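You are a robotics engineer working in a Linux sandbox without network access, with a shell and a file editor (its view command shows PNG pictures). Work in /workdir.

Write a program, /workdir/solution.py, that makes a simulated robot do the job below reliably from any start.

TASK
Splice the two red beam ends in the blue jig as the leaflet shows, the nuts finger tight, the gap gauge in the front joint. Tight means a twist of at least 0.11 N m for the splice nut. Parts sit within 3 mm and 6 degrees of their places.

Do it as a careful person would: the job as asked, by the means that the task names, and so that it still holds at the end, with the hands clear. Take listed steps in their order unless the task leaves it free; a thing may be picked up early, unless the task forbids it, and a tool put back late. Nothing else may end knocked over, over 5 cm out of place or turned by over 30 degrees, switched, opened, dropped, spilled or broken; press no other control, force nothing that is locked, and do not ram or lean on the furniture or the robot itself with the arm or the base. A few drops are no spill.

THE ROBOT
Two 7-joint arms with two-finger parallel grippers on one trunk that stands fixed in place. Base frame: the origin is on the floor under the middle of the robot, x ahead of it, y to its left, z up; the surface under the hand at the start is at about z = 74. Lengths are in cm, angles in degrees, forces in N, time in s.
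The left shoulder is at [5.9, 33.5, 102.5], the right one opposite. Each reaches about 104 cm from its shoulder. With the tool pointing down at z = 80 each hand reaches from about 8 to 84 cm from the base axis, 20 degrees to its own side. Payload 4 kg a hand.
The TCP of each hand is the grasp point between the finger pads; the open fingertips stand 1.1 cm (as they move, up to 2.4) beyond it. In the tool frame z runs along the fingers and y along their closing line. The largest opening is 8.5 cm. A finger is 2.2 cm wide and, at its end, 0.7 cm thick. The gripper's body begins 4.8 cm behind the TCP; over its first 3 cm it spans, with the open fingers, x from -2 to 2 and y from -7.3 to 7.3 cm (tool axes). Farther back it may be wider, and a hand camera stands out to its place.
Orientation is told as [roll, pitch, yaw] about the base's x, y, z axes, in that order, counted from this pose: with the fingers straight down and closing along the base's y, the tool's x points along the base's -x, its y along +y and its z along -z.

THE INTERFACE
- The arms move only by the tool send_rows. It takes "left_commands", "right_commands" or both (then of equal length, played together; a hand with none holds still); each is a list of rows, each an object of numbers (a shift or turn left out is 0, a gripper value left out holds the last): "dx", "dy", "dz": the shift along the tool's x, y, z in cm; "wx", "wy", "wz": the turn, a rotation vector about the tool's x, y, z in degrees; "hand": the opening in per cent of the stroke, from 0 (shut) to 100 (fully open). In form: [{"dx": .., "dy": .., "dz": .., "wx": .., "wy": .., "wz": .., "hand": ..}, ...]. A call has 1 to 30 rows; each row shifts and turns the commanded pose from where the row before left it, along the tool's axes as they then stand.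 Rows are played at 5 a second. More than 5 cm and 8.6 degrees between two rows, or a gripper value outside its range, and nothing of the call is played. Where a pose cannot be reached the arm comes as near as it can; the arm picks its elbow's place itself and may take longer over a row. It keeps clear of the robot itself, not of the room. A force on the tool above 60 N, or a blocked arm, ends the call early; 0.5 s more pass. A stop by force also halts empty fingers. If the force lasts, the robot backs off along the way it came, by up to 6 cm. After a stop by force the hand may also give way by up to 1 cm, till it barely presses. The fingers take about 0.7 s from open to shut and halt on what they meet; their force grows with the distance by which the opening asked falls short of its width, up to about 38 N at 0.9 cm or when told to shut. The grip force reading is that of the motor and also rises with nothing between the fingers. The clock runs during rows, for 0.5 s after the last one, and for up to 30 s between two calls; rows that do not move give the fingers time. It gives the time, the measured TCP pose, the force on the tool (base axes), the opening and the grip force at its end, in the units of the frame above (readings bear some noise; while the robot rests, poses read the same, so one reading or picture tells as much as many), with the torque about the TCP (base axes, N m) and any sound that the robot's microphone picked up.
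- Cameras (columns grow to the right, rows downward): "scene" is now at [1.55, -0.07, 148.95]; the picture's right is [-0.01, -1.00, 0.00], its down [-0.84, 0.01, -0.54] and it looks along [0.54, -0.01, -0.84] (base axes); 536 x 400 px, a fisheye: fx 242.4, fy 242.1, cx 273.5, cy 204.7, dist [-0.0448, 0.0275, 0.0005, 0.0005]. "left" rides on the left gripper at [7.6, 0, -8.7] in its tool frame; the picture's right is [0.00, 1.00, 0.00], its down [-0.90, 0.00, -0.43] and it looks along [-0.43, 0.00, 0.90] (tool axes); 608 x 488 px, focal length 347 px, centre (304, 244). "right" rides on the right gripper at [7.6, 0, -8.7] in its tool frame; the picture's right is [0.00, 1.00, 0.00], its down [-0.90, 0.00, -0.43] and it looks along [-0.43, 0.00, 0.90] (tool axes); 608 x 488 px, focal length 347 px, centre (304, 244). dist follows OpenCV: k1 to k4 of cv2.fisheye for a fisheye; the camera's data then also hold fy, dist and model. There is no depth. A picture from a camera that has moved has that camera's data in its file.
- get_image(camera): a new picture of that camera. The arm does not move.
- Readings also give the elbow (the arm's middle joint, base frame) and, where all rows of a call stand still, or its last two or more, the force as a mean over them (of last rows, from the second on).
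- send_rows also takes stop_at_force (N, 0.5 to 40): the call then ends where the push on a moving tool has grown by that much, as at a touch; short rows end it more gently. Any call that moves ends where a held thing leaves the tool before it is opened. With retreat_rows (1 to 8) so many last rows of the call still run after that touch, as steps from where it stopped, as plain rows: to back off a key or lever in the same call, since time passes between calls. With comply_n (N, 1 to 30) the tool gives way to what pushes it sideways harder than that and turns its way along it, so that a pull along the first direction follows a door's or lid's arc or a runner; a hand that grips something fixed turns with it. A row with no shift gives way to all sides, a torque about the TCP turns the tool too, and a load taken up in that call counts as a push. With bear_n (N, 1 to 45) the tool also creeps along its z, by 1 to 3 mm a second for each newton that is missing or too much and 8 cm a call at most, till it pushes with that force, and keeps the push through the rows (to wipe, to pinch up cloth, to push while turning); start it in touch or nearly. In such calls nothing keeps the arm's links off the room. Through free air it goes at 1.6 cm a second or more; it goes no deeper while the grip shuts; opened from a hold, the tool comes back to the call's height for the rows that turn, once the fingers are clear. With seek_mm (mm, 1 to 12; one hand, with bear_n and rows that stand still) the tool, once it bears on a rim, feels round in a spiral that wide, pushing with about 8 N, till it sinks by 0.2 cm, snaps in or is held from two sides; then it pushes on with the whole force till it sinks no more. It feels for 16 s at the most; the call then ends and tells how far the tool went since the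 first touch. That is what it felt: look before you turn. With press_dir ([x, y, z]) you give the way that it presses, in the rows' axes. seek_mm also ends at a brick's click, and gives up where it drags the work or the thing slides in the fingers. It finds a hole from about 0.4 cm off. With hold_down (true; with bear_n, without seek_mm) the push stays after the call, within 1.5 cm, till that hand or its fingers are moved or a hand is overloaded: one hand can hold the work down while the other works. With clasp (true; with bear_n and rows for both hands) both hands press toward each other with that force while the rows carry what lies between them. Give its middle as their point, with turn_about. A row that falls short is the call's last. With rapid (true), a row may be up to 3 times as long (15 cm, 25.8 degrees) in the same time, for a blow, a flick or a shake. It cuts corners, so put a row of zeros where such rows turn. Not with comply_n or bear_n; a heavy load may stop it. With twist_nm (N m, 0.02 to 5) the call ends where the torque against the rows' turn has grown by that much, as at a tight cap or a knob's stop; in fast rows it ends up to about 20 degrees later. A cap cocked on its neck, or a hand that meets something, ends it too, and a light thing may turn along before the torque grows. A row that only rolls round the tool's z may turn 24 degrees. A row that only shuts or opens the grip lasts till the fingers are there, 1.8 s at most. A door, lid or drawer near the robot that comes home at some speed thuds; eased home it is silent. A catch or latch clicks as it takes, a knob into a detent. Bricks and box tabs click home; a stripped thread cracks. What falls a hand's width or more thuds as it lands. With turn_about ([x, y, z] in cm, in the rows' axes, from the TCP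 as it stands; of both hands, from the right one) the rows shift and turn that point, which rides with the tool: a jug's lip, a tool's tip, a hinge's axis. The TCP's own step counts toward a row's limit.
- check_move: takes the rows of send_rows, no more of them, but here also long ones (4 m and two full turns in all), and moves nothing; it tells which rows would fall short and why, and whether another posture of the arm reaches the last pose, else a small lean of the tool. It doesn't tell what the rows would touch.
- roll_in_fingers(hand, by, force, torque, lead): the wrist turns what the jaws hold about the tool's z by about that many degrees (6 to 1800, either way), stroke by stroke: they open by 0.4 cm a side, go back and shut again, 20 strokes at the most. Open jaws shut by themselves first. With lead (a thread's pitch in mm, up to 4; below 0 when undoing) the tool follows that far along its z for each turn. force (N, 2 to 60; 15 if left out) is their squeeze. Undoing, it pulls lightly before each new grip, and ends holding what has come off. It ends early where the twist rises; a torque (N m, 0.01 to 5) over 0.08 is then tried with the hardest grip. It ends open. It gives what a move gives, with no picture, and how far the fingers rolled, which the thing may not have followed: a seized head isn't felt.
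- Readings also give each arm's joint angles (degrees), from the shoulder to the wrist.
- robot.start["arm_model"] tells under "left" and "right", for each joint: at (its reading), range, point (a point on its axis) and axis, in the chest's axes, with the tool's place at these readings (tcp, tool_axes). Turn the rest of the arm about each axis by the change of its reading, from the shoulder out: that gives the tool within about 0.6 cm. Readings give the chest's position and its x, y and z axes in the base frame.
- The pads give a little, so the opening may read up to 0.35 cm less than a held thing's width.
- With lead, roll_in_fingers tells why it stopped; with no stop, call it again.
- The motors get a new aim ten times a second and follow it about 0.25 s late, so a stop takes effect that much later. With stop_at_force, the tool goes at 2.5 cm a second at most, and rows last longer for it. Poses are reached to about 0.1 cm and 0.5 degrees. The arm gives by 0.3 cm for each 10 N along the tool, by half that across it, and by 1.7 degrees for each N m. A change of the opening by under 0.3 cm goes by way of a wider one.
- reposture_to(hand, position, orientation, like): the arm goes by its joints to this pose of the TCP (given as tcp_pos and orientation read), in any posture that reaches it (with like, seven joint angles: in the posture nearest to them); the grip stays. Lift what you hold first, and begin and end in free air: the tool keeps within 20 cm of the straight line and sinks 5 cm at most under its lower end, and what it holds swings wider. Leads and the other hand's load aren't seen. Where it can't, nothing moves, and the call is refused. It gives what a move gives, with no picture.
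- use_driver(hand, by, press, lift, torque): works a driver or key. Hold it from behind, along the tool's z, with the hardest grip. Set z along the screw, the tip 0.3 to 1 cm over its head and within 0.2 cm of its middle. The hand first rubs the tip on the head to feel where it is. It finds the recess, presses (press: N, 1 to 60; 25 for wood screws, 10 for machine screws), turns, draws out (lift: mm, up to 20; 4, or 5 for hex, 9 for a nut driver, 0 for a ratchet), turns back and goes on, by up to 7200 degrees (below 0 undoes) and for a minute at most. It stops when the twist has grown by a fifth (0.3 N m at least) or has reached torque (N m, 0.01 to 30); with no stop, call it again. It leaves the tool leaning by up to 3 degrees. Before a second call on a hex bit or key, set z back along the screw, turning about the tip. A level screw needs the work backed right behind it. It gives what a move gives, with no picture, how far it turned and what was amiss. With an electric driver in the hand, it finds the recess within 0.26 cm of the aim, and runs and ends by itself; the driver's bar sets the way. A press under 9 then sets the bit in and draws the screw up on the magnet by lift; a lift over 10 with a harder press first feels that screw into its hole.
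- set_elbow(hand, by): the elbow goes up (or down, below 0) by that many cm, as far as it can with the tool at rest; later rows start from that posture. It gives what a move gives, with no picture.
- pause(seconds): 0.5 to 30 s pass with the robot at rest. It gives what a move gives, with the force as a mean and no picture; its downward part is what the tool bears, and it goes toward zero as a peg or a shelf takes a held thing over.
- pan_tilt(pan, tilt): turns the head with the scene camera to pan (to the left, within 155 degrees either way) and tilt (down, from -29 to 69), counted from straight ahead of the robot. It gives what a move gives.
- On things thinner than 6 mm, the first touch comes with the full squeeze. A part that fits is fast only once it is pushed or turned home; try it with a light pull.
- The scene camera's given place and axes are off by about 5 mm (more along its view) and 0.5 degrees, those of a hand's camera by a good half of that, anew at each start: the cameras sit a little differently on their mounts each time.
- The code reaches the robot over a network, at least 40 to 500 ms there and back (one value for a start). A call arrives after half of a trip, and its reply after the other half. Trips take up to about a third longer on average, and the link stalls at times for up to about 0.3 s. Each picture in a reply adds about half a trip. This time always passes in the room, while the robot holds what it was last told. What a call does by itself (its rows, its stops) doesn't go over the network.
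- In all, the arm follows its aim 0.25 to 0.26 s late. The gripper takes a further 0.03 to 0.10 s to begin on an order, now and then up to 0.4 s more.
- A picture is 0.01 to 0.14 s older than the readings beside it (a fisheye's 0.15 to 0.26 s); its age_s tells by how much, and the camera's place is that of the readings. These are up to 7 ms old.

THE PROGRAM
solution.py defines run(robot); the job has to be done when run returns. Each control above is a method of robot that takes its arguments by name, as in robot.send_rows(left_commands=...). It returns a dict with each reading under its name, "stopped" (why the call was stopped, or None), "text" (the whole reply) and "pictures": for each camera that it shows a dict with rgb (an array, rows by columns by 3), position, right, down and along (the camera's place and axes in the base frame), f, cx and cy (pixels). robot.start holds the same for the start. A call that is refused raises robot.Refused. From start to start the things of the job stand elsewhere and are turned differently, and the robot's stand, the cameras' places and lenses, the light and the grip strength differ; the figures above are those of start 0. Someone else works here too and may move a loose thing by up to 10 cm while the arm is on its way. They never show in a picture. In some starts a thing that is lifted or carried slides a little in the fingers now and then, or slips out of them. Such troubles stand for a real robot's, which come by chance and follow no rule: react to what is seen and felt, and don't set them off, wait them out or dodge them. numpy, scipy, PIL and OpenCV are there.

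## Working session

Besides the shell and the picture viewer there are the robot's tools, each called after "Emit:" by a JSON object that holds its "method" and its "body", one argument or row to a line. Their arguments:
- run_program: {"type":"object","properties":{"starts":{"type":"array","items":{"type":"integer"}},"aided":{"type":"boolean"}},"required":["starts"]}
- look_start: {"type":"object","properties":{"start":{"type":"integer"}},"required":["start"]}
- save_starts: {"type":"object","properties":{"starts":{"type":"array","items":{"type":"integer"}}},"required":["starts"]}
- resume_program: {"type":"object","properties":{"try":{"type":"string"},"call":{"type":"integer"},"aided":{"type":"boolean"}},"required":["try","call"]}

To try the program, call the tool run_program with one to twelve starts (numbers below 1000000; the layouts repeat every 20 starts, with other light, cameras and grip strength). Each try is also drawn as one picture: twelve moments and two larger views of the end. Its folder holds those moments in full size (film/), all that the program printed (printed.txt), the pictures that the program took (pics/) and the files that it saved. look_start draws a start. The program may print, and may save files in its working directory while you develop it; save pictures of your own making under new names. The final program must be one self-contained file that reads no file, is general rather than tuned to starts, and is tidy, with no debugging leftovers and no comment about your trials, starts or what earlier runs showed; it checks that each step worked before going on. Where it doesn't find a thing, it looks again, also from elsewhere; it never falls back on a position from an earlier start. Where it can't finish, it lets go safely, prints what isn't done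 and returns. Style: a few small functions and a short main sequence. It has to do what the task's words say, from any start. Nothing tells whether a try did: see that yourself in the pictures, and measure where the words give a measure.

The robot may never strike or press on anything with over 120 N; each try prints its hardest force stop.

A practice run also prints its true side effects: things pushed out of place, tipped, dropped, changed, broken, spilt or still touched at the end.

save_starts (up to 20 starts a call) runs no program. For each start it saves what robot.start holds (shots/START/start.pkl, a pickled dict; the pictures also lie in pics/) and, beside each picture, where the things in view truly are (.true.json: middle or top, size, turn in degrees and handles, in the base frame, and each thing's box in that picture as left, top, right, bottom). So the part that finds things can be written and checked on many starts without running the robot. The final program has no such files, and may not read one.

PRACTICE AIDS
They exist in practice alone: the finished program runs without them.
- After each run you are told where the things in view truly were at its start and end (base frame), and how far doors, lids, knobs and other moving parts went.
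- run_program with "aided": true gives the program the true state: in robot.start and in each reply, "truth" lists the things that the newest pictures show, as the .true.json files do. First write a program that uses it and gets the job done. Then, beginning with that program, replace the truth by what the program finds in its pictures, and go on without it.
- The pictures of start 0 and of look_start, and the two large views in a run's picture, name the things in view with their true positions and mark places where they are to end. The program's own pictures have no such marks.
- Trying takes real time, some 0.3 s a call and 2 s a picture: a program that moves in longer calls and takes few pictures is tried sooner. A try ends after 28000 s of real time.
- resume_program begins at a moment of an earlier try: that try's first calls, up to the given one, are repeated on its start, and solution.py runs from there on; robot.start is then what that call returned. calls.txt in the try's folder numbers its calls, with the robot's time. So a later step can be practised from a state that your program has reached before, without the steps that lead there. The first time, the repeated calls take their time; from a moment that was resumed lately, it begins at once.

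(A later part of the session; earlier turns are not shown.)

```bash
cd /workdir && ls && wc -l src/*.py && cat src/f_task.py
```

```text
base.py
build.py
cap.py
col.py
dev.py
e1.py
ed.py
ev.sh
geo.py
inj2.py
inj3.py
inj4.py
inject.py
lay.py
mc.py
mont.py
off.py
old
pics
rep.sh
runs
sec.sh
shots
show.py
solution.py
src
start0
stats.py
t1.py
t10.py
t11.py
t12.py
t13.py
t14.py
t15.py
t16.py
t17.py
t18.py
t19.py
t2.py
t20.py
t21.py
t22.py
t23.py
t24.py
t25.py
t26.py
t27.py
t28.py
t29.py
t3.py
t30.py
t31.py
t32.py
t33.py
t34.py
t4.py
t5.py
t6.py
t7.py
t8.py
t9.py
t_cal.py
tab.py
tmp
un.py
v.py
x1.py
x2.py
x3.py
x4.py
  193 src/a_geom.py
  219 src/b_vision.py
  244 src/c_find.py
  145 src/d_arm.py
  118 src/e_bench.py
  416 src/f_task.py
 1335 total


# ---------------------------------------------------------------- planning a grip

# For each part: its width between the pads, how much wider the jaws open, the fingertips' height over its
# middle, the headings of the grip, the leans of the hand, and how deep it sinks into its seat.
Handling = namedtuple("Handling", "width spare tips headings leans depth")
HANDLING = {
    BOLT: Handling(1.2, 1.6, -0.75, range(0, 360, 15), [0], 0.65),
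    PLATE: Handling(5.0, 1.2, -0.25, [90, 270], [0, 8, -8, 14, -14], 3.0),
    BEAM: Handling(0.6, 1.6, 0.45, [90, 270], [0, 8, -8, 16, -16, 24, -24], 2.4),
    WASHER: Handling(2.4, 1.3, -0.1, range(0, 360, 15), [0], 1.4),
    NUT: Handling(1.9, 1.2, -0.35, range(0, 360, 60), [0], 1.14),
    GAUGE: Handling(1.7, 1.2, -0.3, [90, 270], [0, 10, -10], 1.4),
}
# A grip's pose is that of the tool in the part's frame; rest is how the part is to lie when it is set down, and
# skew is how the tool stands off that pose until the closing fingers have turned the part.
Grip = namedtuple("Grip", "cost pose width rest skew", defaults=[turn(), turn()])
Plan = namedtuple("Plan", "cost arm grip opening goal")


def square_grips(shape, leans):
    """The ways to hold a part for fitting it."""
    how = HANDLING[shape]
    return [Grip(abs(lean), shift(x, 0, how.tips + 1.1 * abs(np.sin(np.radians(lean)))) @ turn(z=heading) @ turn(y=lean)
                 @ DOWN @ shift(z=-finger_reach(how.width)), how.width)
            for lean, heading, x in grid(leans, how.headings, [4.725, -4.725] if shape is BEAM else [0])]


def rough_grips(part):
    """The ways to get hold of a small part that lies askew, next to a wall or far away."""
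    shape, level, grips = part.shape, tilt_of(part.pose) < 1, []
    first = yaw_of(part.pose) if level else np.degrees(np.arctan2(part.pose[1, 2], part.pose[0, 2]))
    step = 15 if shape in (NUT, WASHER) or level and shape is BOLT else 90
    middle = inv(part.pose) @ shift(*moved(part.pose, np.array([0, 0, 0.5 * (shape is BOLT)])))
    for heading, lean, aside, deep in grid(range(0, 360, step), range(-60, 61, 12), [-0.75, -0.4, 0, 0.4, 0.75],
                                           [0.6, 0.35, 0.1, -0.15]):
        tips = middle @ turn(z=first + heading) @ turn(y=lean) @ DOWN @ shift(aside, 0, deep)
        x, y, z = moved(inv(tips), shape.points).T
        width, held = (2 * np.max((abs(y) + abs(shape.radii[:, 0]))[(abs(x) < 1.1 - rim) & (z < -rim)], initial=0)
                       for rim in (-0.1, 0.18))
        slant, skew = 180 - tilt_of(tips), abs(tips[2, 1])
        rights = slant < 63 and skew < 0.2
        if held > max(0.95 * width, 0.85 * HANDLING[shape].width):
            cost = max(abs(lean), slant) / 4 + 40 * skew if rights else abs(lean) / 4 + 55 + 15 * (heading % 90 > 0)
            cost += 25 * (0.6 - deep) + 5 * abs(aside) + 15 * (held - HANDLING[shape].width)
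            rest = turn() if rights else placed(part.pose, 0)
            grips.append(Grip(cost, tips @ shift(z=-finger_reach(held)), held, rest))
    return grips


def spare_grips(shape):
    """The ways to get hold of a large part that has fallen badly: off its middle, askew, less deep, or by a rim."""
    middle, places, grips = square_grips(shape, range(-48, 49, 12)), [0, 1.5, -1.5, 3, -3], []
    if shape is PLATE:
        places += [5, -5, 7.5, -7.5]
        middle += [Grip(50, turn(y=side) @ turn(z=heading) @ DOWN @ shift(z=-3.7), 0.6, turn(y=-side / 2))
                   for side, heading in grid([90, -90], [90, 270])]
    for grip, (y, angle, back) in product(middle, grid(places, range(-20, 21, 10), [0, 0.25])):
        skew = shift(z=1.4 + grip.width / 2 * np.radians(abs(angle))) @ turn(x=angle) @ shift(z=-1.4)
        cost = grip.cost + y * y + abs(angle) + 40 * back
        grips.append(grip._replace(cost=cost, pose=shift(y=y) @ grip.pose @ shift(z=-back), skew=skew))
    return grips


def choose(bench, part, grips, goals, least=0.12, stretch=0):
    """The arm, grip and goal that leave the most room at the least cost; a grip that has failed costs more."""
    spare, things, plans = HANDLING[part.shape].spare, bench.things(but=part), []
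    for arm, grip in product(bench.arms, grips):
        way = [shift(z=0.2) @ part.pose @ grip.pose @ grip.skew @ shift(z=-back) for back in (0, 1, 2.5, 5)]
        if not (arm.reaches(way[0], stretch) and arm.reaches(way[-1], stretch)):
            continue
        for opening in grip.width + np.array([spare, spare / 2]):
            room = min(arm.room(things, way, opening), arm.room(things, way[:1], grip.width))
            if room > least:
                cost = grip.cost + 3 * (arm is not bench.arm) + arm.strain(way[0]) - 10 * (opening - grip.width)
                cost += 25 * sum(apart(way[0], old) < 1.5 and norm(rotvec(inv(old) @ way[0])) < 25
                                 for old in bench.gripped)
                plans.append(Plan(cost - 60 * min(room, 0.4) - 3 * min(room, 1.5), arm, grip, opening, None))
            if room > 0.2:
                break
    for plan in sorted(plans, key=lambda plan: plan.cost)[:200]:
        for goal in goals(plan.arm, plan.grip):
            if all(plan.arm.reaches(shift(z=height) @ goal @ plan.grip.pose) for height in (0, 5)):
                return plan._replace(goal=goal)
    return None


def plan_fitting(bench, part, seat):
    """How one arm can take a part straight to its seat, if it can."""
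    def goals(arm, grip):
        return sorted((seat.pose @ turn(z=angle) for angle in range(0, 360, part.shape.period)),
                      key=lambda goal: arm.strain(goal @ grip.pose))
    if part.shape is not seat.shape or part.shape.small and tilt_of(part.pose) > 1:
        return None
    return choose(bench, part, square_grips(part.shape, HANDLING[part.shape].leans), goals)


def free_places(bench, arm, part, grip):
    """Poses for a part on the bare table in front of the jig, where both arms get at it, or for a plate on its rack."""
    def crowding(spot):
        return abs(spot[1]) / 30 - min([shape.size + 4] + [thing.distance(spot) for thing in things])

    things, shape, foot = bench.things(but=part), part.shape, part.shape.foot(grip.rest)
    spots = sorted(bench.jig[:3, 3] + grid([-11, -13.5, -16], range(-12, 13, 3), [foot]), key=crowding)
    racks = [(thing.pose @ shift(x, 0, 2 + foot), 180) for thing in things for x in (4.5, -4.5) if thing.shape is RACK]
    for spot, step in racks * (shape is PLATE) + [(shift(*spot), 15) for spot in spots[:8]]:
        for goal in sorted((spot @ turn(z=angle) @ grip.rest for angle in range(0, 360, step)),
                           key=lambda goal: arm.strain(goal @ grip.pose) + 5 * abs(goal[0, 2] + 0.2)):
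            above = shift(z=1) @ goal
            if (arm.reaches(goal @ grip.pose) and clearance(things, moved(above, shape.points)) > 0.9
                    and arm.room(things, [above @ grip.pose], grip.width + 1.2) > 0.3 and apart(goal, part.pose) > 2):
                yield goal


def plan_moving(bench, part):
    """How a part can be brought to a better place and if possible stood upright; if need be with no margins left."""
    def goals(arm, grip):
        return free_places(bench, arm, part, grip)
    grips = rough_grips(part) if part.shape.small else spare_grips(part.shape)
    return choose(bench, part, grips, goals) or choose(bench, part, grips, goals, least=-0.1, stretch=2.3)


# ---------------------------------------------------------------- handling parts

def pinch(arm, tool, width, things):
    """Grips a washer softly and as low as can be. If only the very tips get at its uneven rim, they turn it
    until they hold it across a narrow side, from which it does not roll off."""
    def room(pose):
        return arm.room(things, [shift(z=0.5) @ pose], width + 0.5)

    for spare_tries in (4, 3, 2, 1, 0):
        shallow = arm.creep(shift(z=-0.4) @ tool, 0.12, 3.5) and tilt_of(tool) > 179
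        if shallow and arm.pose[2, 3] > tool[2, 3] + 0.1:
            arm.creep(shift(z=-0.4) @ tool, 0.12, 5)
        arm.grip(width - 0.45)
        angle = np.interp(arm.width, [2.3, 2.41], [7, 18])
        turned = arm.pose @ turn(z=angle if room(arm.pose @ turn(z=18)) > 0.1 else -angle)
        log("pinch", shallow, arm.width, (arm.pose - tool)[:3, 3], room(turned))
        if not (spare_tries and shallow and 2.305 < arm.width < 2.5 and room(turned) > 0.1):
            return
        arm.follow(arm.path(arm.pose, turned) + [turned])
        arm.grip(width + 0.5)
        arm.follow(arm.path(arm.pose, shift(z=0.2) @ tool) + [shift(z=0.2) @ tool])


def pick(bench, part, plan):
    """Takes a part as planned, after a last look from right above it."""
    arm, grip, name = bench.use(plan.arm), plan.grip, part.shape.name
    bench.gripped.append(part.pose @ grip.pose @ grip.skew)
    arm.grip(8.5)
    arm.travel(bench.gripped[-1] @ shift(z=-5), bench.things())
    seen = fit(part.shape, part.pose, [arm.look()], LEVEL, others=screens(bench.things(but=part), part.pose[:3, 3]))
    log("last look", (seen.pose - part.pose)[:2, 3], seen.score)
    if seen.score < 0.5 * part.score or apart(seen.pose, part.pose) > 0.4:
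        raise Trouble(f"the {name} is no longer there")
    arm.grip(plan.opening)
    tool = seen.pose @ grip.pose @ grip.skew
    if arm.creep(tool @ shift(z=-0.6), 0.5, 5):
        raise Trouble(f"the fingers met something above the {name}")
    arm.settle(tool @ shift(z=-0.6))
    if part.shape is WASHER and grip.width > 2:
        pinch(arm, tool, grip.width, bench.things(but=part))
    else:
        arm.creep(tool, 0.12, 3.5)
        log("down", (arm.pose - tool)[:3, 3])
        arm.grip(0)
    log("gripped", arm.width, G.last[arm.side + "_contact_force"])
    if not -0.3 < arm.width - grip.width < 0.4 + tilt_of(grip.skew) / 25:
        raise Trouble(f"the fingers missed the {name}")
    arm.load = Thing(part.shape, grip.skew @ shift(y=-(inv(arm.pose) @ tool)[1, 3]) @ inv(arm.pose) @ seen.pose)
    bench.loose.remove(part)
    if arm.creep(shift(z=5) @ arm.pose, 0.5, 20):
        arm.load = None
        raise Trouble(f"the {name} does not come free")


def check_load(arm):
    """Looks whether the load has slid in the fingers, and takes note of where it is now."""
    view, shape, held = arm.look(), arm.load.shape, arm.load.pose
    keep(arm, view)
    view.pose = inv(arm.pose) @ view.pose
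    stiffness, steps = LEVEL if shape.small else PINCHED, np.arange(-1.5, 1.55, 0.1)
    swung = [shift(z=2) @ turn(y=angle) @ shift(z=-2) @ held for angle in range(-24, 25, 4)]
    offsets = grid(steps / 2, [0], [0]) if shape is WASHER else grid([0] if shape.small else steps, [0], steps[12:])
    kept = fit(shape, held, [view], stiffness, (3, 2, 2))
    slid = best(fit(shape, pose, [view], stiffness, (3, 2, 2))
                for pose in search(shape, [held] if shape is WASHER else swung, [view], offsets, 1.3, 3))
    log("in hand", arm.width, "kept", (kept.pose - held)[:3, 3], kept.score,
        "slid", (slid.pose - held)[:3, 3], rotvec(slid.pose @ inv(held)).round(), slid.score)
    if slid.score > max(kept.score + 0.1, 0.25):
        arm.load.pose = slid.pose
    elif kept.score > LIKELY:
        arm.load.pose = kept.pose


def release(arm):
    arm.load = None
    arm.grip(min(arm.width + 1, 8.5))
    arm.follow(arm.path(arm.pose, arm.pose @ shift(z=-2.5), 1.0))
    arm.rise(2.5)


def set_down(bench, arm, goal):
    """Stands the load on the table."""
    shape = arm.load.shape
    arm.travel(shift(z=5) @ goal @ inv(arm.load.pose), bench.things())
    check_load(arm)
    tool = goal @ inv(arm.load.pose)
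    if not arm.creep(shift(z=1.5) @ tool, 0.5, 5):
        arm.creep(shift(z=-1) @ tool, 0.12, 3)
    log("set down", (arm.pose - tool)[:3, 3])
    release(arm)
    bench.loose.append(Thing(shape, goal, 0.9))


def insert(bench, arm, goal):
    """Lowers the load into its seat, and feels for the way in if it lands on a rim."""
    def left():
        return arm.pose[2, 3] - home[2, 3]

    def press(force):
        arm.creep(shift(z=-left() - 0.5) @ arm.pose, 0.12, force)
        log("touch", (arm.pose - home)[:3, 3], G.last[arm.side + "_contact_force"])

    shape, depth = arm.load.shape, HANDLING[arm.load.shape].depth
    slack = {WASHER: 0.7, NUT: THREAD + 0.3}.get(shape, 0.3)
    arm.travel(shift(z=depth + 2.5) @ goal @ inv(arm.load.pose), bench.things())
    for aside in (0, 0.08, -0.08, 0.16, -0.16, 0.24, -0.24):
        check_load(arm)
        home = goal @ shift(y=aside * (shape is GAUGE)) @ inv(arm.load.pose)
        if not arm.creep(shift(z=depth + 0.35) @ home, 0.4, 5):
            arm.settle(shift(z=depth + 0.35) @ home)
            arm.creep(shift(z=-0.5) @ home, 0.12, 4)
        log("touch", (arm.pose - home)[:3, 3], G.last[arm.side + "_contact_force"])
        if (aside and left() > slack) or (shape is NUT and depth < left() < slack):
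            arm.send([{}] * 3, bear_n=8, seek_mm=3)
            log("seek", (arm.pose - home)[:3, 3], G.last[arm.side + "_contact_force"])
            press(4)
        if 0.15 < left() < depth - 0.4:
            press(9)
        if left() < slack:
            return
        arm.rise(depth + 1.3 - left())
    raise Trouble(f"the {shape.name} does not go into its place")


def tighten(bench, seat, left):
    """Runs a nut down what is left of its way until it has proved tight twice; one that binds is turned back first."""
    def roll(by, **limit):
        reply = arm.call("roll_in_fingers", by=by, force=15, lead=float(np.sign(by) * PITCH), **limit)
        log("roll", reply["fingers rolled"], reply["stopped"], arm.width, (arm.pose - seat.pose)[:3, 3])
        return np.sign(by) * abs(reply["fingers rolled"]) / 3600 * PITCH, "torque asked" in (reply["stopped"] or "")

    arm, proofs = bench.arm, 0
    for _ in range(12):
        if not arm.load:
            arm.grip(max(arm.width, 2.7))
            height = finger_reach(2) + HANDLING[NUT].tips + max(left, 0)
            arm.creep(shift(*seat.pose[:3, 3]) @ shift(z=height) @ turn(z=yaw_of(arm.pose)) @ DOWN, 0.12, 5)
        arm.load = None
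        gone, tight = roll(720, torque=TWIST)
        left -= gone
        if tight and left > 0.25:
            left, tight = min(left - roll(-360)[0], THREAD), False
        proofs = proofs + 1 if tight else 0
        if proofs == 2:
            bench.fixed.append(seat)
            arm.rise(5)
            return
    raise Trouble("the nut does not run down its bolt")


def close_views(bench, spot):
    """Pictures of a spot on the jig from two sides."""
    arm = bench.use(bench.arm)
    arm.grip(8.5)
    roll = arm.posture(arm.pose)[2]
    views = [view for back in (0, 70) for view in arm.look_from(spot, roll - back * np.sign(roll), 9, bench.things())]
    if not views:
        raise Trouble("the hand gets no view of the jig")
    return views


def finish_nut(bench, seat, hand):
    """Goes on tightening a nut if it has stayed on its bolt; the hand comes back turned as it was."""
    spot = seat.pose[:3, 3]
    views, heights = close_views(bench, spot), np.arange(0, THREAD + 0.2, 0.1)
    poses = search(NUT, [seat.pose @ turn(z=a) for a in range(0, 60, 10)], views, around(0.2, 0.1, heights), 1.3, 3)
    seen = best(fit(NUT, pose, views, others=screens(bench.fixed, spot)) for pose in poses)
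    log("on the bolt", (seen.pose - seat.pose)[:3, 3], tilt_of(seen.pose), seen.score)
    if seen.score > 0.33 and apart(seen.pose, seat.pose) < 0.3 and tilt_of(seen.pose) < 10:
        bench.loose = [thing for thing in bench.loose if apart(thing.pose, seat.pose) > 1]
        bench.arm.travel(placed(hand, spot + [0, 0, 7]), bench.things())
        bench.arm.grip(3.1)
        tighten(bench, seat, min(seen.pose[2, 3] - spot[2], THREAD))


def confirm(bench, seats):
    """Looks which of the seats hold their parts; a part that sits amiss counts as loose again."""
    views = close_views(bench, np.mean([seat.pose[:3, 3] for seat in seats], axis=0))
    for seat in seats:
        bench.fixed = [thing for thing in bench.fixed if thing is not seat]
        neighbours = [thing for thing in bench.fixed if apart(thing.pose, seat.pose) < 10]
        seen = fit(seat.shape, seat.pose, views, others=neighbours)
        log("placed", seat.shape.name, (seen.pose - seat.pose)[:3, 3], rotvec(seen.pose @ inv(seat.pose)).round(), seen.score)
        keep(bench.arm, views[-1], seat)
        least, slant = (0.33, 10) if seat.shape.small else (0.4, 6)
        if seen.score > least:
            bench.loose = [thing for thing in bench.loose
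                           if thing.shape is not seat.shape or apart(thing.pose, seen.pose) > 1]
            if norm((seen.pose - seat.pose)[:3, 3]) < 0.3 and tilt_of(seen.pose) < slant:
                bench.fixed.append(seat)
            else:
                bench.loose.append(seen)


def install(bench, part, seat):
    """Brings a part into its seat or, if it lies badly for that, to a better place."""
    fitting = plan_fitting(bench, part, seat)
    plan = fitting or plan_moving(bench, part)
    log("FOUND", part.shape.name, part.pose[:3, 3], yaw_of(part.pose), tilt_of(part.pose), part.score,
        "fit" if fitting else "MOVE", plan and (plan.arm.side, round(plan.cost), round(180 - tilt_of(part.pose @ plan.grip.pose)), round(180 - tilt_of(plan.grip.pose)), round(float(plan.grip.width), 1), round(float(plan.opening), 1)))
    if not plan:
        raise Trouble(f"there is no way to take hold of the {part.shape.name}")
    pick(bench, part, plan)
    if not fitting:
        set_down(bench, plan.arm, plan.goal)
        return
    insert(bench, plan.arm, plan.goal)
    if part.shape is NUT:
        tighten(bench, seat, THREAD)
    else:
        release(plan.arm)
        confirm(bench, [seat])
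    if seat not in bench.fixed:
        raise Trouble(f"the {part.shape.name} does not sit right")


def let_go(bench):
    """Frees the working hand: what it holds is stood on the table, and it rises clear."""
    arm = bench.arm
    if arm.load:
        places = free_places(bench, bench.use(arm), arm.load, Grip(0, inv(arm.load.pose), arm.width))
        set_down(bench, arm, next(places, placed(arm.pose @ arm.load.pose, bench.jig[:3, 3] + [-14, 0, 1])))
    arm.grip(min(arm.width + 1, 8.5))
    arm.rise(max(0, TABLE + 13 - arm.pose[2, 3]))


def recover(bench, seat):
    """After a mishap: frees the hand, and looks what has become of the part and of the bolts that stand free."""
    hand, spot = bench.arm.pose, np.r_[bench.arm.pose[:2, 3], TABLE + 4]
    let_go(bench)
    if seat.shape is NUT and apart(hand, seat.pose) < 1.5:
        finish_nut(bench, seat, hand)
    bench.inspect(spot)
    plates = [thing for thing in bench.things() if thing.shape is PLATE]
    seats = [seat] * (seat.shape is not NUT) + [bolt for bolt in bench.fixed if bolt.shape is BOLT
                                                and all(plate.distance(bolt.pose[:3, 3]) > 4 for plate in plates)]
    if seats and norm(spot - bench.jig[:3, 3]) < 12 + 2 * seat.shape.size:
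        confirm(bench, seats)


# ---------------------------------------------------------------- the job

# The leaflet's steps: each part with its seat in the jig's frame.
STEPS = ([(BOLT, shift(0, y, 4.13)) for y in HOLES] + [(PLATE, shift(0, 0, 3.3))]
         + [(BEAM, shift(0, y, 3.8)) for y in (-4.77, 4.77)] + [(PLATE, shift(0, 0, 4.3))]
         + [(WASHER, shift(0, y, 4.72)) for y in HOLES] + [(NUT, shift(0, y, 5.35)) for y in HOLES]
         + [(GAUGE, shift(-4.72, 0, 6.52))])


def assemble(bench):
    """Fills the seats in the leaflet's order, going on after each mishap."""
    seats, mishap = [Thing(shape, bench.jig @ pose) for shape, pose in STEPS], False
    for _ in range(4 * len(seats)):
        seat = next((seat for seat in seats if seat not in bench.fixed), None)
        if not seat:
            return
        try:
            if mishap:
                recover(bench, seat)
            elif part := bench.find(seat):
                install(bench, part, seat)
            else:
                print(f"No {seat.shape.name} is to be seen.")
                return
            mishap = False
            save(bench)
        except bench.mishaps as trouble:
            print(f"Mishap: {trouble}.")
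            log("TROUBLE", trouble, bench.arm.pose[:3, 3])
            mishap = True


def withdraw(bench):
    """Takes the hands clear of the work, and tells what is not done."""
    done = Counter(thing.shape for thing in bench.fixed)
    lacking = [f"{count} x {shape.name}" for shape, count in (Counter(shape for shape, _ in STEPS) - done).items()]
    print("Not fitted: " + ", ".join(lacking) if lacking else "The splice is complete.")
    with suppress(*bench.mishaps):
        if bench.arm:
            let_go(bench)
            bench.use(None)


def run(robot):
    bench = Bench(robot)
    try:
        bench.find_jig()
        bench.survey()
        assemble(bench)
    except bench.mishaps as trouble:
        print(f"Stopped: {trouble}.")
    finally:
        withdraw(bench)
```

```bash
cd /workdir && cat rep.sh && ./rep.sh 024_75 264 269; ./rep.sh 024_75 338 343; ./rep.sh 024_34 221 226
```

```text
#!/bin/bash
# rep.sh run from to side
awk -v a=$2 -v b=$3 '/^## /{n=$2+0} n>=a && n<=b' runs/${1/_/_start}/replies.txt | grep -v "^time\|chest\|head pan\|^$\|torque:\|joints allow\|elbow\|gripper_force\|mean force\|^${4:-left}_" | sed "s/'//g; s/\(\.[0-9][0-9]\)[0-9e-]*/\1/g; s/\(left\|right\)_//; s/; the commanded pose is now the measured one//" | tr '\n' ' ' | sed 's/## /\n/g; s/{dx[^}]*}//g' | cut -c1-${5:-330}; echo

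264 send_rows {commands: (2, {hand: 43.52})} tcp_pos: [51.72, -1.01, 81.48] orientation: [0.2, 0.0, -47.9] contact_force: [-0.8, -0.2, 0.1] gripper_width: 3.71 joint angles: [24.9, 48.3, -18.2, 79.9, 16.8, 54.2, 84.9] 
265 send_rows {commands: (10, ), stop_at_force: 5} tcp_pos: [51.62, -1.05, 76.99] orientation: [0.1, 0.0, -48.4] contact_force: [0.2, 0.7, -0.7] gripper_width: 3.71 joint angles: [25.5, 52.2, -17.1, 81.5, 17.9, 48.9, 83.4] 
266 send_rows {commands: (2, )} tcp_pos: [51.61, -0.95, 77.0] orientation: [0.1, 0.0, -48.4] contact_force: [0.1, -0.8, 0.2] gripper_width: 3.71 joint angles: [25.6, 52.2, -17.1, 81.4, 17.9, 49.0, 83.3] 
267 send_rows {commands: (10, ), stop_at_force: 3.5} tcp_pos: [51.57, -0.93, 76.28] orientation: [0.1, 0.0, -48.4] contact_force: [0.2, -0.7, 0.2] gripper_width: 3.71 joint angles: [25.6, 52.9, -17.0, 81.6, 18.2, 48.1, 83.1] stopped in row 9 (right hand): the force on the tool changed by as much as was asked; the commanded pose 
268 send_rows {commands: (4, ), stop_at_force: 3.5} tcp_pos: [51.6, -0.91, 76.3] orientation: [-0.5, 0.0, -47.9] contact_force: [0.2, 0.3, 0.9] gripper_width: 3.71 joint angles: [25.7, 53.2, -17.1, 80.8, 18.2, 49.3, 83.7] stopped in row 4 (right hand): the force on the tool changed by as much as was asked; the commanded pose now
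269 send_rows {commands: (2, {hand: 22.94})} tcp_pos: [51.7, -0.84, 76.64] orientation: [-0.3, -0.1, -47.9] contact_force: [0.8, 0.6, 5.1] gripper_width: 1.98 joint angles: [25.7, 53.0, -17.2, 80.6, 18.2, 49.5, 83.7] 


338 send_rows {commands: (3, )} tcp_pos: [49.05, -1.06, 76.41] orientation: [0.0, 0.0, -52.5] contact_force: [2.0, -1.3, 1.9] gripper_width: 2.31 joint angles: [25.2, 51.2, -19.6, 86.5, 21.3, 46.0, 74.6] 
339 send_rows {commands: (2, {hand: 34.11})} tcp_pos: [49.03, -1.03, 76.36] orientation: [0.0, 0.0, -52.5] contact_force: [0.3, -0.2, 2.8] gripper_width: 2.91 joint angles: [25.3, 51.2, -19.5, 86.5, 21.3, 46.0, 74.5] 
340 send_rows {commands: (3, )} tcp_pos: [48.99, -0.88, 76.47] orientation: [-0.1, -0.1, -44.7] contact_force: [0.0, -0.2, -0.2] gripper_width: 2.91 joint angles: [24.3, 51.6, -21.6, 86.1, 23.4, 46.9, 80.6] 
341 send_rows {commands: (5, ), stop_at_force: 3.5} tcp_pos: [49.01, -0.87, 76.36] orientation: [-0.1, -0.1, -44.7] contact_force: [-0.4, -0.2, 0.1] gripper_width: 2.91 joint angles: [24.3, 51.8, -21.6, 86.1, 23.5, 46.7, 80.6] stopped in row 3 (right hand): the force on the tool changed by as much as was asked; the commanded pos
342 send_rows {commands: (4, ), stop_at_force: 3.5} tcp_pos: [49.01, -0.89, 76.36] orientation: [-0.1, -0.1, -44.7] contact_force: [0.8, 0.5, -0.3] gripper_width: 2.91 joint angles: [24.3, 51.8, -21.6, 86.1, 23.5, 46.7, 80.6] stopped in row 4 (right hand): the force on the tool changed by as much as was asked; the commanded pose
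343 send_rows {commands: (2, {hand: 22.94})} tcp_pos: [49.05, -0.78, 76.64] orientation: [0.0, -0.1, -44.7] contact_force: [-1.3, 1.2, 4.4] gripper_width: 1.94 joint angles: [24.3, 51.5, -21.7, 86.0, 23.4, 47.0, 80.6] 


221 send_rows {commands: (2, {hand: 43.52})} tcp_pos: [53.72, -31.49, 82.25] orientation: [0.2, -0.3, -89.8] contact_force: [0.2, 0.8, -0.7] gripper_width: 3.74 joint angles: [-4.2, 38.3, -9.3, 97.8, 8.6, 44.4, 81.0] 
222 send_rows {commands: (10, ), stop_at_force: 5} tcp_pos: [53.8, -31.43, 77.87] orientation: [0.0, -0.2, -90.8] contact_force: [0.6, -0.1, 0.2] gripper_width: 3.74 joint angles: [-3.5, 43.0, -8.2, 99.1, 9.4, 38.6, 79.3] 
223 send_rows {commands: (2, )} tcp_pos: [53.71, -31.46, 77.78] orientation: [0.0, -0.2, -90.8] contact_force: [0.2, -0.4, 0.1] gripper_width: 3.74 joint angles: [-3.5, 43.0, -8.2, 99.4, 9.4, 38.3, 79.2] 
224 send_rows {commands: (9, ), stop_at_force: 3.5} tcp_pos: [53.7, -31.49, 77.09] orientation: [0.0, 0.3, -90.8] contact_force: [0.1, 0.2, 0.3] gripper_width: 3.74 joint angles: [-4.0, 43.7, -8.5, 99.6, 9.3, 37.3, 79.6] stopped in row 8 (right hand): the force on the tool changed by as much as was asked; the commanded pose now 
225 send_rows {commands: (4, ), stop_at_force: 3.5} tcp_pos: [53.71, -31.5, 77.09] orientation: [0.0, 0.3, -91.3] contact_force: [-0.7, -0.3, 0.3] gripper_width: 3.74 joint angles: [-3.9, 43.7, -8.4, 99.6, 9.2, 37.3, 79.2] stopped in row 4 (right hand): the force on the tool changed by as much as was asked; the commanded pose no
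226 send_rows {commands: (2, {hand: 22.94})} tcp_pos: [53.82, -31.44, 77.46] orientation: [0.3, 0.2, -91.2] contact_force: [-1.6, 0.5, 7.9] gripper_width: 1.72 joint angles: [-3.9, 43.4, -8.5, 99.5, 9.1, 37.6, 79.3] 
```

```bash
cd /workdir && cat src/d_arm.py src/e_bench.py; cat t34.py; cat inj4.py
```

```text
# ---------------------------------------------------------------- an arm

class Trouble(Exception):
    """Something did not go as planned."""


class Arm:
    """One arm with its camera; load is the thing in its fingers, in the tool frame."""

    def __init__(self, robot, side):
        self.robot, self.side, self.load, self.asked = robot, side, None, 8.5
        self.shoulder = np.add(robot.start["chest position"], robot.start["arm_model"][side]["point"][1])
        self.sign = np.sign(self.shoulder[1])
        self.rest = shift(42, 52 * self.sign, 102) @ turn(z=90 * self.sign) @ DOWN
        self.read(robot.start)
        self.mount = inv(self.pose) @ camera_pose(robot.start["pictures"][side])

    def read(self, reply):
        told = shift(*reply[self.side + "_tcp_pos"])
        told[:3, :3] = Rotation.from_euler("xyz", reply[self.side + "_orientation"], degrees=True).as_matrix()
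        self.pose = told @ DOWN
        self.width = reply[self.side + "_gripper_width"]
        self.flipped = reply[self.side + "_joint angles"][5] < 0
        return reply

    def call(self, control, **arguments):
        return self.read(getattr(self.robot, control)(hand=self.side, **arguments))

    def send(self, rows, **options):
        """Plays the rows; gives the reason if they were stopped."""
        for first in range(0, len(rows), 30):
            reply = self.read(self.robot.send_rows(**{self.side + "_commands": rows[first:first + 30]}, **options))
            if self.load and (self.width < self.asked + 0.15 or "left the tool" in (reply["stopped"] or "")):
                lost, self.load = self.load, None
                raise Trouble(f"the {lost.shape.name} slipped out of the fingers")
            if reply["stopped"]:
                return reply["stopped"]
        return None

    def follow(self, poses, **options):
        steps = [inv(a) @ b for a, b in zip([self.pose] + poses, poses)]
        return self.send([dict(zip(("dx", "dy", "dz", "wx", "wy", "wz"), map(float, [*step[:3, 3], *rotvec(step)])))
                          for step in steps], **options)

    def grip(self, width):
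        self.asked = width
        if abs(width - self.width) > 0.1:
            self.send([{"hand": float(np.clip(width / 8.5 * 100, 0, 100))}, {}])

    def look(self):
        self.send([{}])
        return View(self.robot.get_image(camera=self.side)["pictures"][self.side], self)

    def posture(self, pose):
        """With the elbow up: the distance from shoulder to wrist, the wrist's bend and its roll."""
        reach = pose[:3, 3] - 31 * pose[:3, 2] - self.shoulder
        span = norm(reach)
        along = min((span ** 2 + 42.1 ** 2 - 31.4 ** 2) / (2 * span), 42.1)
        up = unit(np.cross(reach, np.cross([0, 0, 1], reach)))
        forearm = unit(reach * (1 - along / span) - up * np.sqrt(42.1 ** 2 - along ** 2)) @ pose[:3, :3]
        return span, np.degrees(np.arccos(forearm[2])), np.degrees(np.arctan2(-forearm[1], forearm[0]))

    def reaches(self, pose, stretch=0):
        span, bend, roll = self.posture(pose)
        before_trunk = pose[0, 3] - 31 * pose[0, 2] > 8 + max(0, abs(pose[1, 3] - self.shoulder[1]) - 52)
        return 28 < span < 70.5 + stretch and 15 < bend < 108 and abs(roll) < 150 and before_trunk

    def strain(self, pose):
        """Small where the wrist has little to roll, and the camera is on the robot's side."""
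        roll = self.posture(pose)[2]
        return (abs(roll - self.posture(self.pose)[2]) + 1.5 * abs(abs(roll) - 100)) / 150

    def path(self, start, end, step=4.0):
        """Poses from start to end, turning the way that keeps the wrist within its range."""
        def parts(pose):
            lean = unit(np.cross([0, 0, -1], pose[:3, 2])) * (180 - tilt_of(pose))
            return np.r_[pose[:3, 3], lean, yaw_of(turn(*-lean) @ pose)]
        a, b = parts(start), parts(end)
        rolled = self.posture(start)[2] - self.posture(end)[2]
        b[6] = a[6] + rolled + wrap(b[6] - a[6] - rolled)
        count = int(np.ceil(max(norm((b - a)[:3]), norm((b - a)[3:]) / 1.75) / step - 1e-6))
        return [shift(*s[:3]) @ turn(*s[3:6]) @ turn(z=s[6]) @ DOWN for s in np.linspace(a, b, count + 1)[1:]]

    def room(self, things, poses, width=None):
        """The least distance of the hand and its load from the things, over all of the poses."""
        points = np.vstack([finger_points(width or self.width, side) for side in (1, -1)])
        if self.load and not width:
            points = np.vstack([points, moved(self.load.pose, self.load.shape.points)])
        return min(clearance(things, np.vstack([moved(pose, some) for pose in poses])) - radius
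                   for some, radius in ((points, 0), (HAND_BODY, BALL)))

    def travel(self, end, things):
        """Goes to a pose by the lowest way that is clear, if need be nearer to the robot."""
        def way(stops, step):
            return [pose for a, b in zip(stops, stops[1:]) for pose in self.path(a, b, step)] + [end]
        needed = min(2.5, self.room(things, [self.pose, end]) - 0.2)
        for rise, back in sorted(grid([0, 2, 4, 7, 11, 16], [0, 8, 16]), key=sum):
            a, b = shift(z=rise) @ self.pose, shift(z=rise) @ end
            stops = [self.pose, a, shift(x=-back) @ a, shift(x=-back) @ b, b, end]
            if self.room(things, way(stops, 1.5)) >= needed:
                stopped = self.follow(way(stops, 3.0 if self.load else 4.0))
                if stopped or norm((end - self.pose)[:3, 3]) > 1 or norm(rotvec(inv(end) @ self.pose)) > 3:
                    raise Trouble(stopped or "the arm fell short")
                return
        raise Trouble("no clear way for the arm")

    def settle(self, pose):
        """Corrects the last fraction of a millimetre."""
        for _ in range(4):
            turned = norm(rotvec(inv(self.pose) @ pose)) > 0.45
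            if apart(self.pose, pose) < 0.05 and not turned:
                break
            self.follow([pose if turned else placed(self.pose, pose[:3, 3])] * 2)

    def creep(self, pose, step, force):
        """Goes straight to a pose in steps of this length, and tells whether it was stopped twice at one place."""
        stops = []
        while self.follow(self.path(self.pose, pose, step) + [pose], stop_at_force=force):
            if len(stops) > 3 or stops and norm(self.pose[:3, 3] - stops[-1]) < 0.15:
                return True
            stops.append(self.pose[:3, 3])
        return False

    def rise(self, height):
        end = shift(z=height) @ self.pose
        return self.follow(self.path(self.pose, end, 1.5) + [end])

    def park(self):
        self.call("reposture_to", position=self.rest[:3, 3].tolist(), orientation=[0, 0, float(yaw_of(self.rest))],
                  like=[-27, 15, 0, 97, 0, 68, 117])

    def heading(self, spot):
        return np.degrees(np.arctan2(spot[1] - self.shoulder[1], spot[0] - self.shoulder[0]))

    def look_from(self, spot, roll, height, things):
        """A picture from above a spot, leaning toward the shoulder as far as reach and room demand."""
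        axis = unit(np.cross([0, 0, 1], self.shoulder - spot))
        for back, lean in grid([height, height + 5, height + 10], [0, 8, 16, 24, -8, -16, 32, 40, 48]):
            pose = shift(*spot) @ turn(*axis * lean) @ turn(z=self.heading(spot) + 180 - roll) @ DOWN @ shift(z=-back)
            if self.reaches(pose) and self.room(things, [pose]) > 3:
                self.travel(pose, things)
                return [self.look()]
        return []


# ---------------------------------------------------------------- what is where

class Bench:
    """The arms and all that is known to be on the table: fixed things stay, loose ones may be moved."""

    def __init__(self, robot):
        self.robot, self.arms = robot, [Arm(robot, "left"), Arm(robot, "right")]
        self.arm, self.jig, self.fixed, self.loose = None, None, [], []
        self.wanted, self.tried, self.gripped, self.surveys = None, [], [], 0
        self.mishaps = Trouble, robot.Refused, ValueError, cv2.error  # the last two: too little in a picture

    def things(self, but=None):
        return self.fixed + [thing for thing in self.loose if thing is not but and thing.score > LIKELY]

    def use(self, arm):
        """Makes room for an arm by sending the other one to rest, where a flipped wrist is also righted."""
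        if self.arm and (self.arm is not arm or arm.flipped):
            try:
                self.arm.travel(self.arm.rest, self.things())
            finally:
                if apart(self.arm.pose, self.arm.rest) < 10:
                    self.arm.park()
        self.arm = arm
        return arm

    def nearest_arm(self, spot):
        return min(self.arms, key=lambda arm: norm(arm.shoulder - spot) - 6 * (arm is self.arm))

    def find_jig(self):
        """Finds the jig, and measures on it how each camera sits on its hand."""
        for arm in self.arms:
            arm.park()
        for pan, tilt in ((0, 52), (15, 45), (-15, 60)):
            self.robot.pan_tilt(pan=pan, tilt=tilt)
            self.robot.pause(seconds=0.5)
            rough = spot_jig(self.robot.get_image(camera="scene")["pictures"]["scene"])
            if rough is not None and all(self.calibrate(self.use(arm), rough) for arm in self.arms):
                return
        raise Trouble("the jig is not to be seen")

    def calibrate(self, arm, rough):
        self.fixed = [Thing(LEAFLET, rough @ shift(10, y) @ turn(y=-63)) for y in (-15, 15)]
        views = []
        for x, y, roll, height in ((0, 0, -130, 22), (-4, -9, -85, 13), (2, -9, -30, 20),
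                                   (-2, 0, 30, 12), (2, 9, 90, 20), (-4, 9, 140, 13)):
            views += arm.look_from(rough[:3, 3] + [x, y * arm.sign, 0], roll, height, self.fixed)
        guess = search(JIG, [rough @ turn(z=yaw) for yaw in range(-8, 9, 2)], views, around(5, 0.4), 3)[0]
        arm.mount, jig = fit_mount(views, arm.mount, fit(JIG, guess, views, LEVEL, (8, 6, 5)).pose)
        self.jig = jig.pose
        self.fixed.append(Thing(JIG, jig.pose))
        return jig.score > LIKELY

    def survey(self, roll=140, height=19):
        """Looks over the whole table."""
        views = []
        for arm in sorted(self.arms, key=lambda arm: arm is not self.arm):
            self.use(arm).grip(8.5)
            for x, y in ((-12, 6), (-12, 19), (-12, 32), (-12, 45), (7, 45), (7, 32), (7, 19), (7, 6)):
                views += arm.look_from(self.jig[:3, 3] + [x, y * arm.sign, 0], roll, height, self.things())
        if not self.loose:
            self.fixed = [thing for thing in self.fixed if thing.shape is not LEAFLET] + find_leaflet(views, self.jig)
        self.update(views, area(self.jig, (-22, 28), (-55, 55)))

    def inspect(self, spot):
        """Looks closely at a spot and its surroundings, from three sides."""
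        arm = self.use(self.nearest_arm(spot))
        arm.grip(8.5)
        way = np.sign(arm.posture(arm.pose)[2])
        views = [view for roll in (140, 75, 10) for view in arm.look_from(spot, way * roll, 11, self.things())]
        if views:
            self.update(views, area(shift(*spot), (np.clip(self.jig[0, 3] - 22.5 - spot[0], -12, 0), 12), (-12, 12)))

    def update(self, views, cells):
        """Checks the loose things on the cells against the pictures, and adds what is new there."""
        kept = []
        for thing in self.loose:
            near = nearest_views(views, thing.pose[:3, 3], 3)
            if len(near) < 2 or norm(cells - thing.pose[:2, 3], axis=2).min() > CELL:
                kept.append(thing)
            else:
                again = refit(thing, near, self.things(but=thing))
                kept += [again] * (again.score > max(SURE, 0.8 * thing.score))
        found = find_things(views, cells, self.fixed + [thing for thing in kept if thing.score > LIKELY],
                            self.wanted.shape if self.surveys else None)
        self.fixed += [thing for thing in found if thing.shape in (BOARD, RACK)]
        self.loose = kept + [thing for thing in found if thing not in self.fixed]

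    def hints(self, seat):
        """The loose things to go for next: first those that lie in a seat's way, then those that may fill it."""
        def tries(thing):
            return sum(apart(thing.pose, pose) < 1.5 for pose in self.tried)

        def promise(thing):
            return blocks(thing, seat) + thing.score + 0.3 * (thing.shape is seat.shape) - 0.1 * tries(thing)

        fresh = [thing for thing in self.loose if thing.score > LIKELY and tries(thing) < 3]
        unsure = [thing for thing in self.loose if seat.shape in FASTENERS and thing.score < SURE and not tries(thing)]
        return sorted([thing for thing in fresh if thing.shape is seat.shape or blocks(thing, seat)] + unsure,
                      key=promise, reverse=True)

    def find(self, seat):
        """The part to take next for a seat, freshly seen; when no hint is left, the table is surveyed anew."""
        if seat is not self.wanted:
            self.wanted, self.tried, self.gripped, self.surveys = seat, [], [], 0
        while (hints := self.hints(seat)[:10 - len(self.tried)]) or self.surveys < 3:
            if not hints:
                self.tried, self.surveys = [], self.surveys + 1
                self.survey(140 - 85 * self.surveys, 16)
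                continue
            self.tried.append(hints[0].pose)
            self.inspect(hints[0].pose[:3, 3])
            part = best(thing for thing in self.loose
                        if apart(thing.pose, hints[0].pose) < 2 and (thing.shape is seat.shape or blocks(thing, seat)))
            if part and part.score > LIKELY:
                return part
        return None
import glob,re,sys
for f in sorted(glob.glob(f'runs/{sys.argv[1]}*/log.txt')):
    out=[]
    for b in open(f).read().split('FOUND ')[1:]:
        if b.startswith('washer'):
            t=re.search(r'TROUBLE the \w+ (\w+)',b)
            out.append(' '.join(f"{'' if a=='True' else 'deep'}{w}"+(f'(r{r})' if float(r)<.1 else '')+(f'(z{z.split()[2]})' if a=='True' and float(z.split()[2])>0 else '') for a,w,z,r in re.findall(r'pinch (\w+) (\S+) \[([^\]]*)\] (\S+)',b))+(' '+t[1].upper() if t else ''))
    print(f[14:-8],' | '.join(out))

def assemble(bench):
    seat=Thing(WASHER,bench.jig@STEPS[8][1]); used=[]
    for k in range(7):
        try:
            flat=sorted((t for t in bench.loose if t.shape is WASHER and t.pose[2,3]<75 and tilt_of(t.pose)<1 and t.score>SURE),key=lambda t:-t.pose[2,3])
            if not flat: break
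            bench.inspect(flat[0].pose[:3,3]); bench.gripped=[]
            part=min(bench.loose,key=lambda t:apart(t.pose,flat[0].pose)); plan=plan_fitting(bench,part,seat)
            if not plan: bench.loose.remove(part); continue
            log('FOUND washer',part.pose[:3,3]); pick(bench,part,plan); arm=plan.arm
            home=plan.goal@inv(arm.load.pose)
            arm.travel(shift(z=3.9)@home,bench.things()); arm.creep(shift(z=1.9)@home,.4,5); arm.settle(shift(z=1.9)@home); arm.settle(shift(.1,0,2.5)@home)
            set_down(bench,arm,part.pose if k%2==0 else next(free_places(bench,arm,part,plan.grip))); log('OK')
        except Trouble as e: log('TROUBLE',e); print(e); let_go(bench); bench.inspect(np.r_[bench.arm.pose[:2,3],78])
def withdraw(b): pass
```

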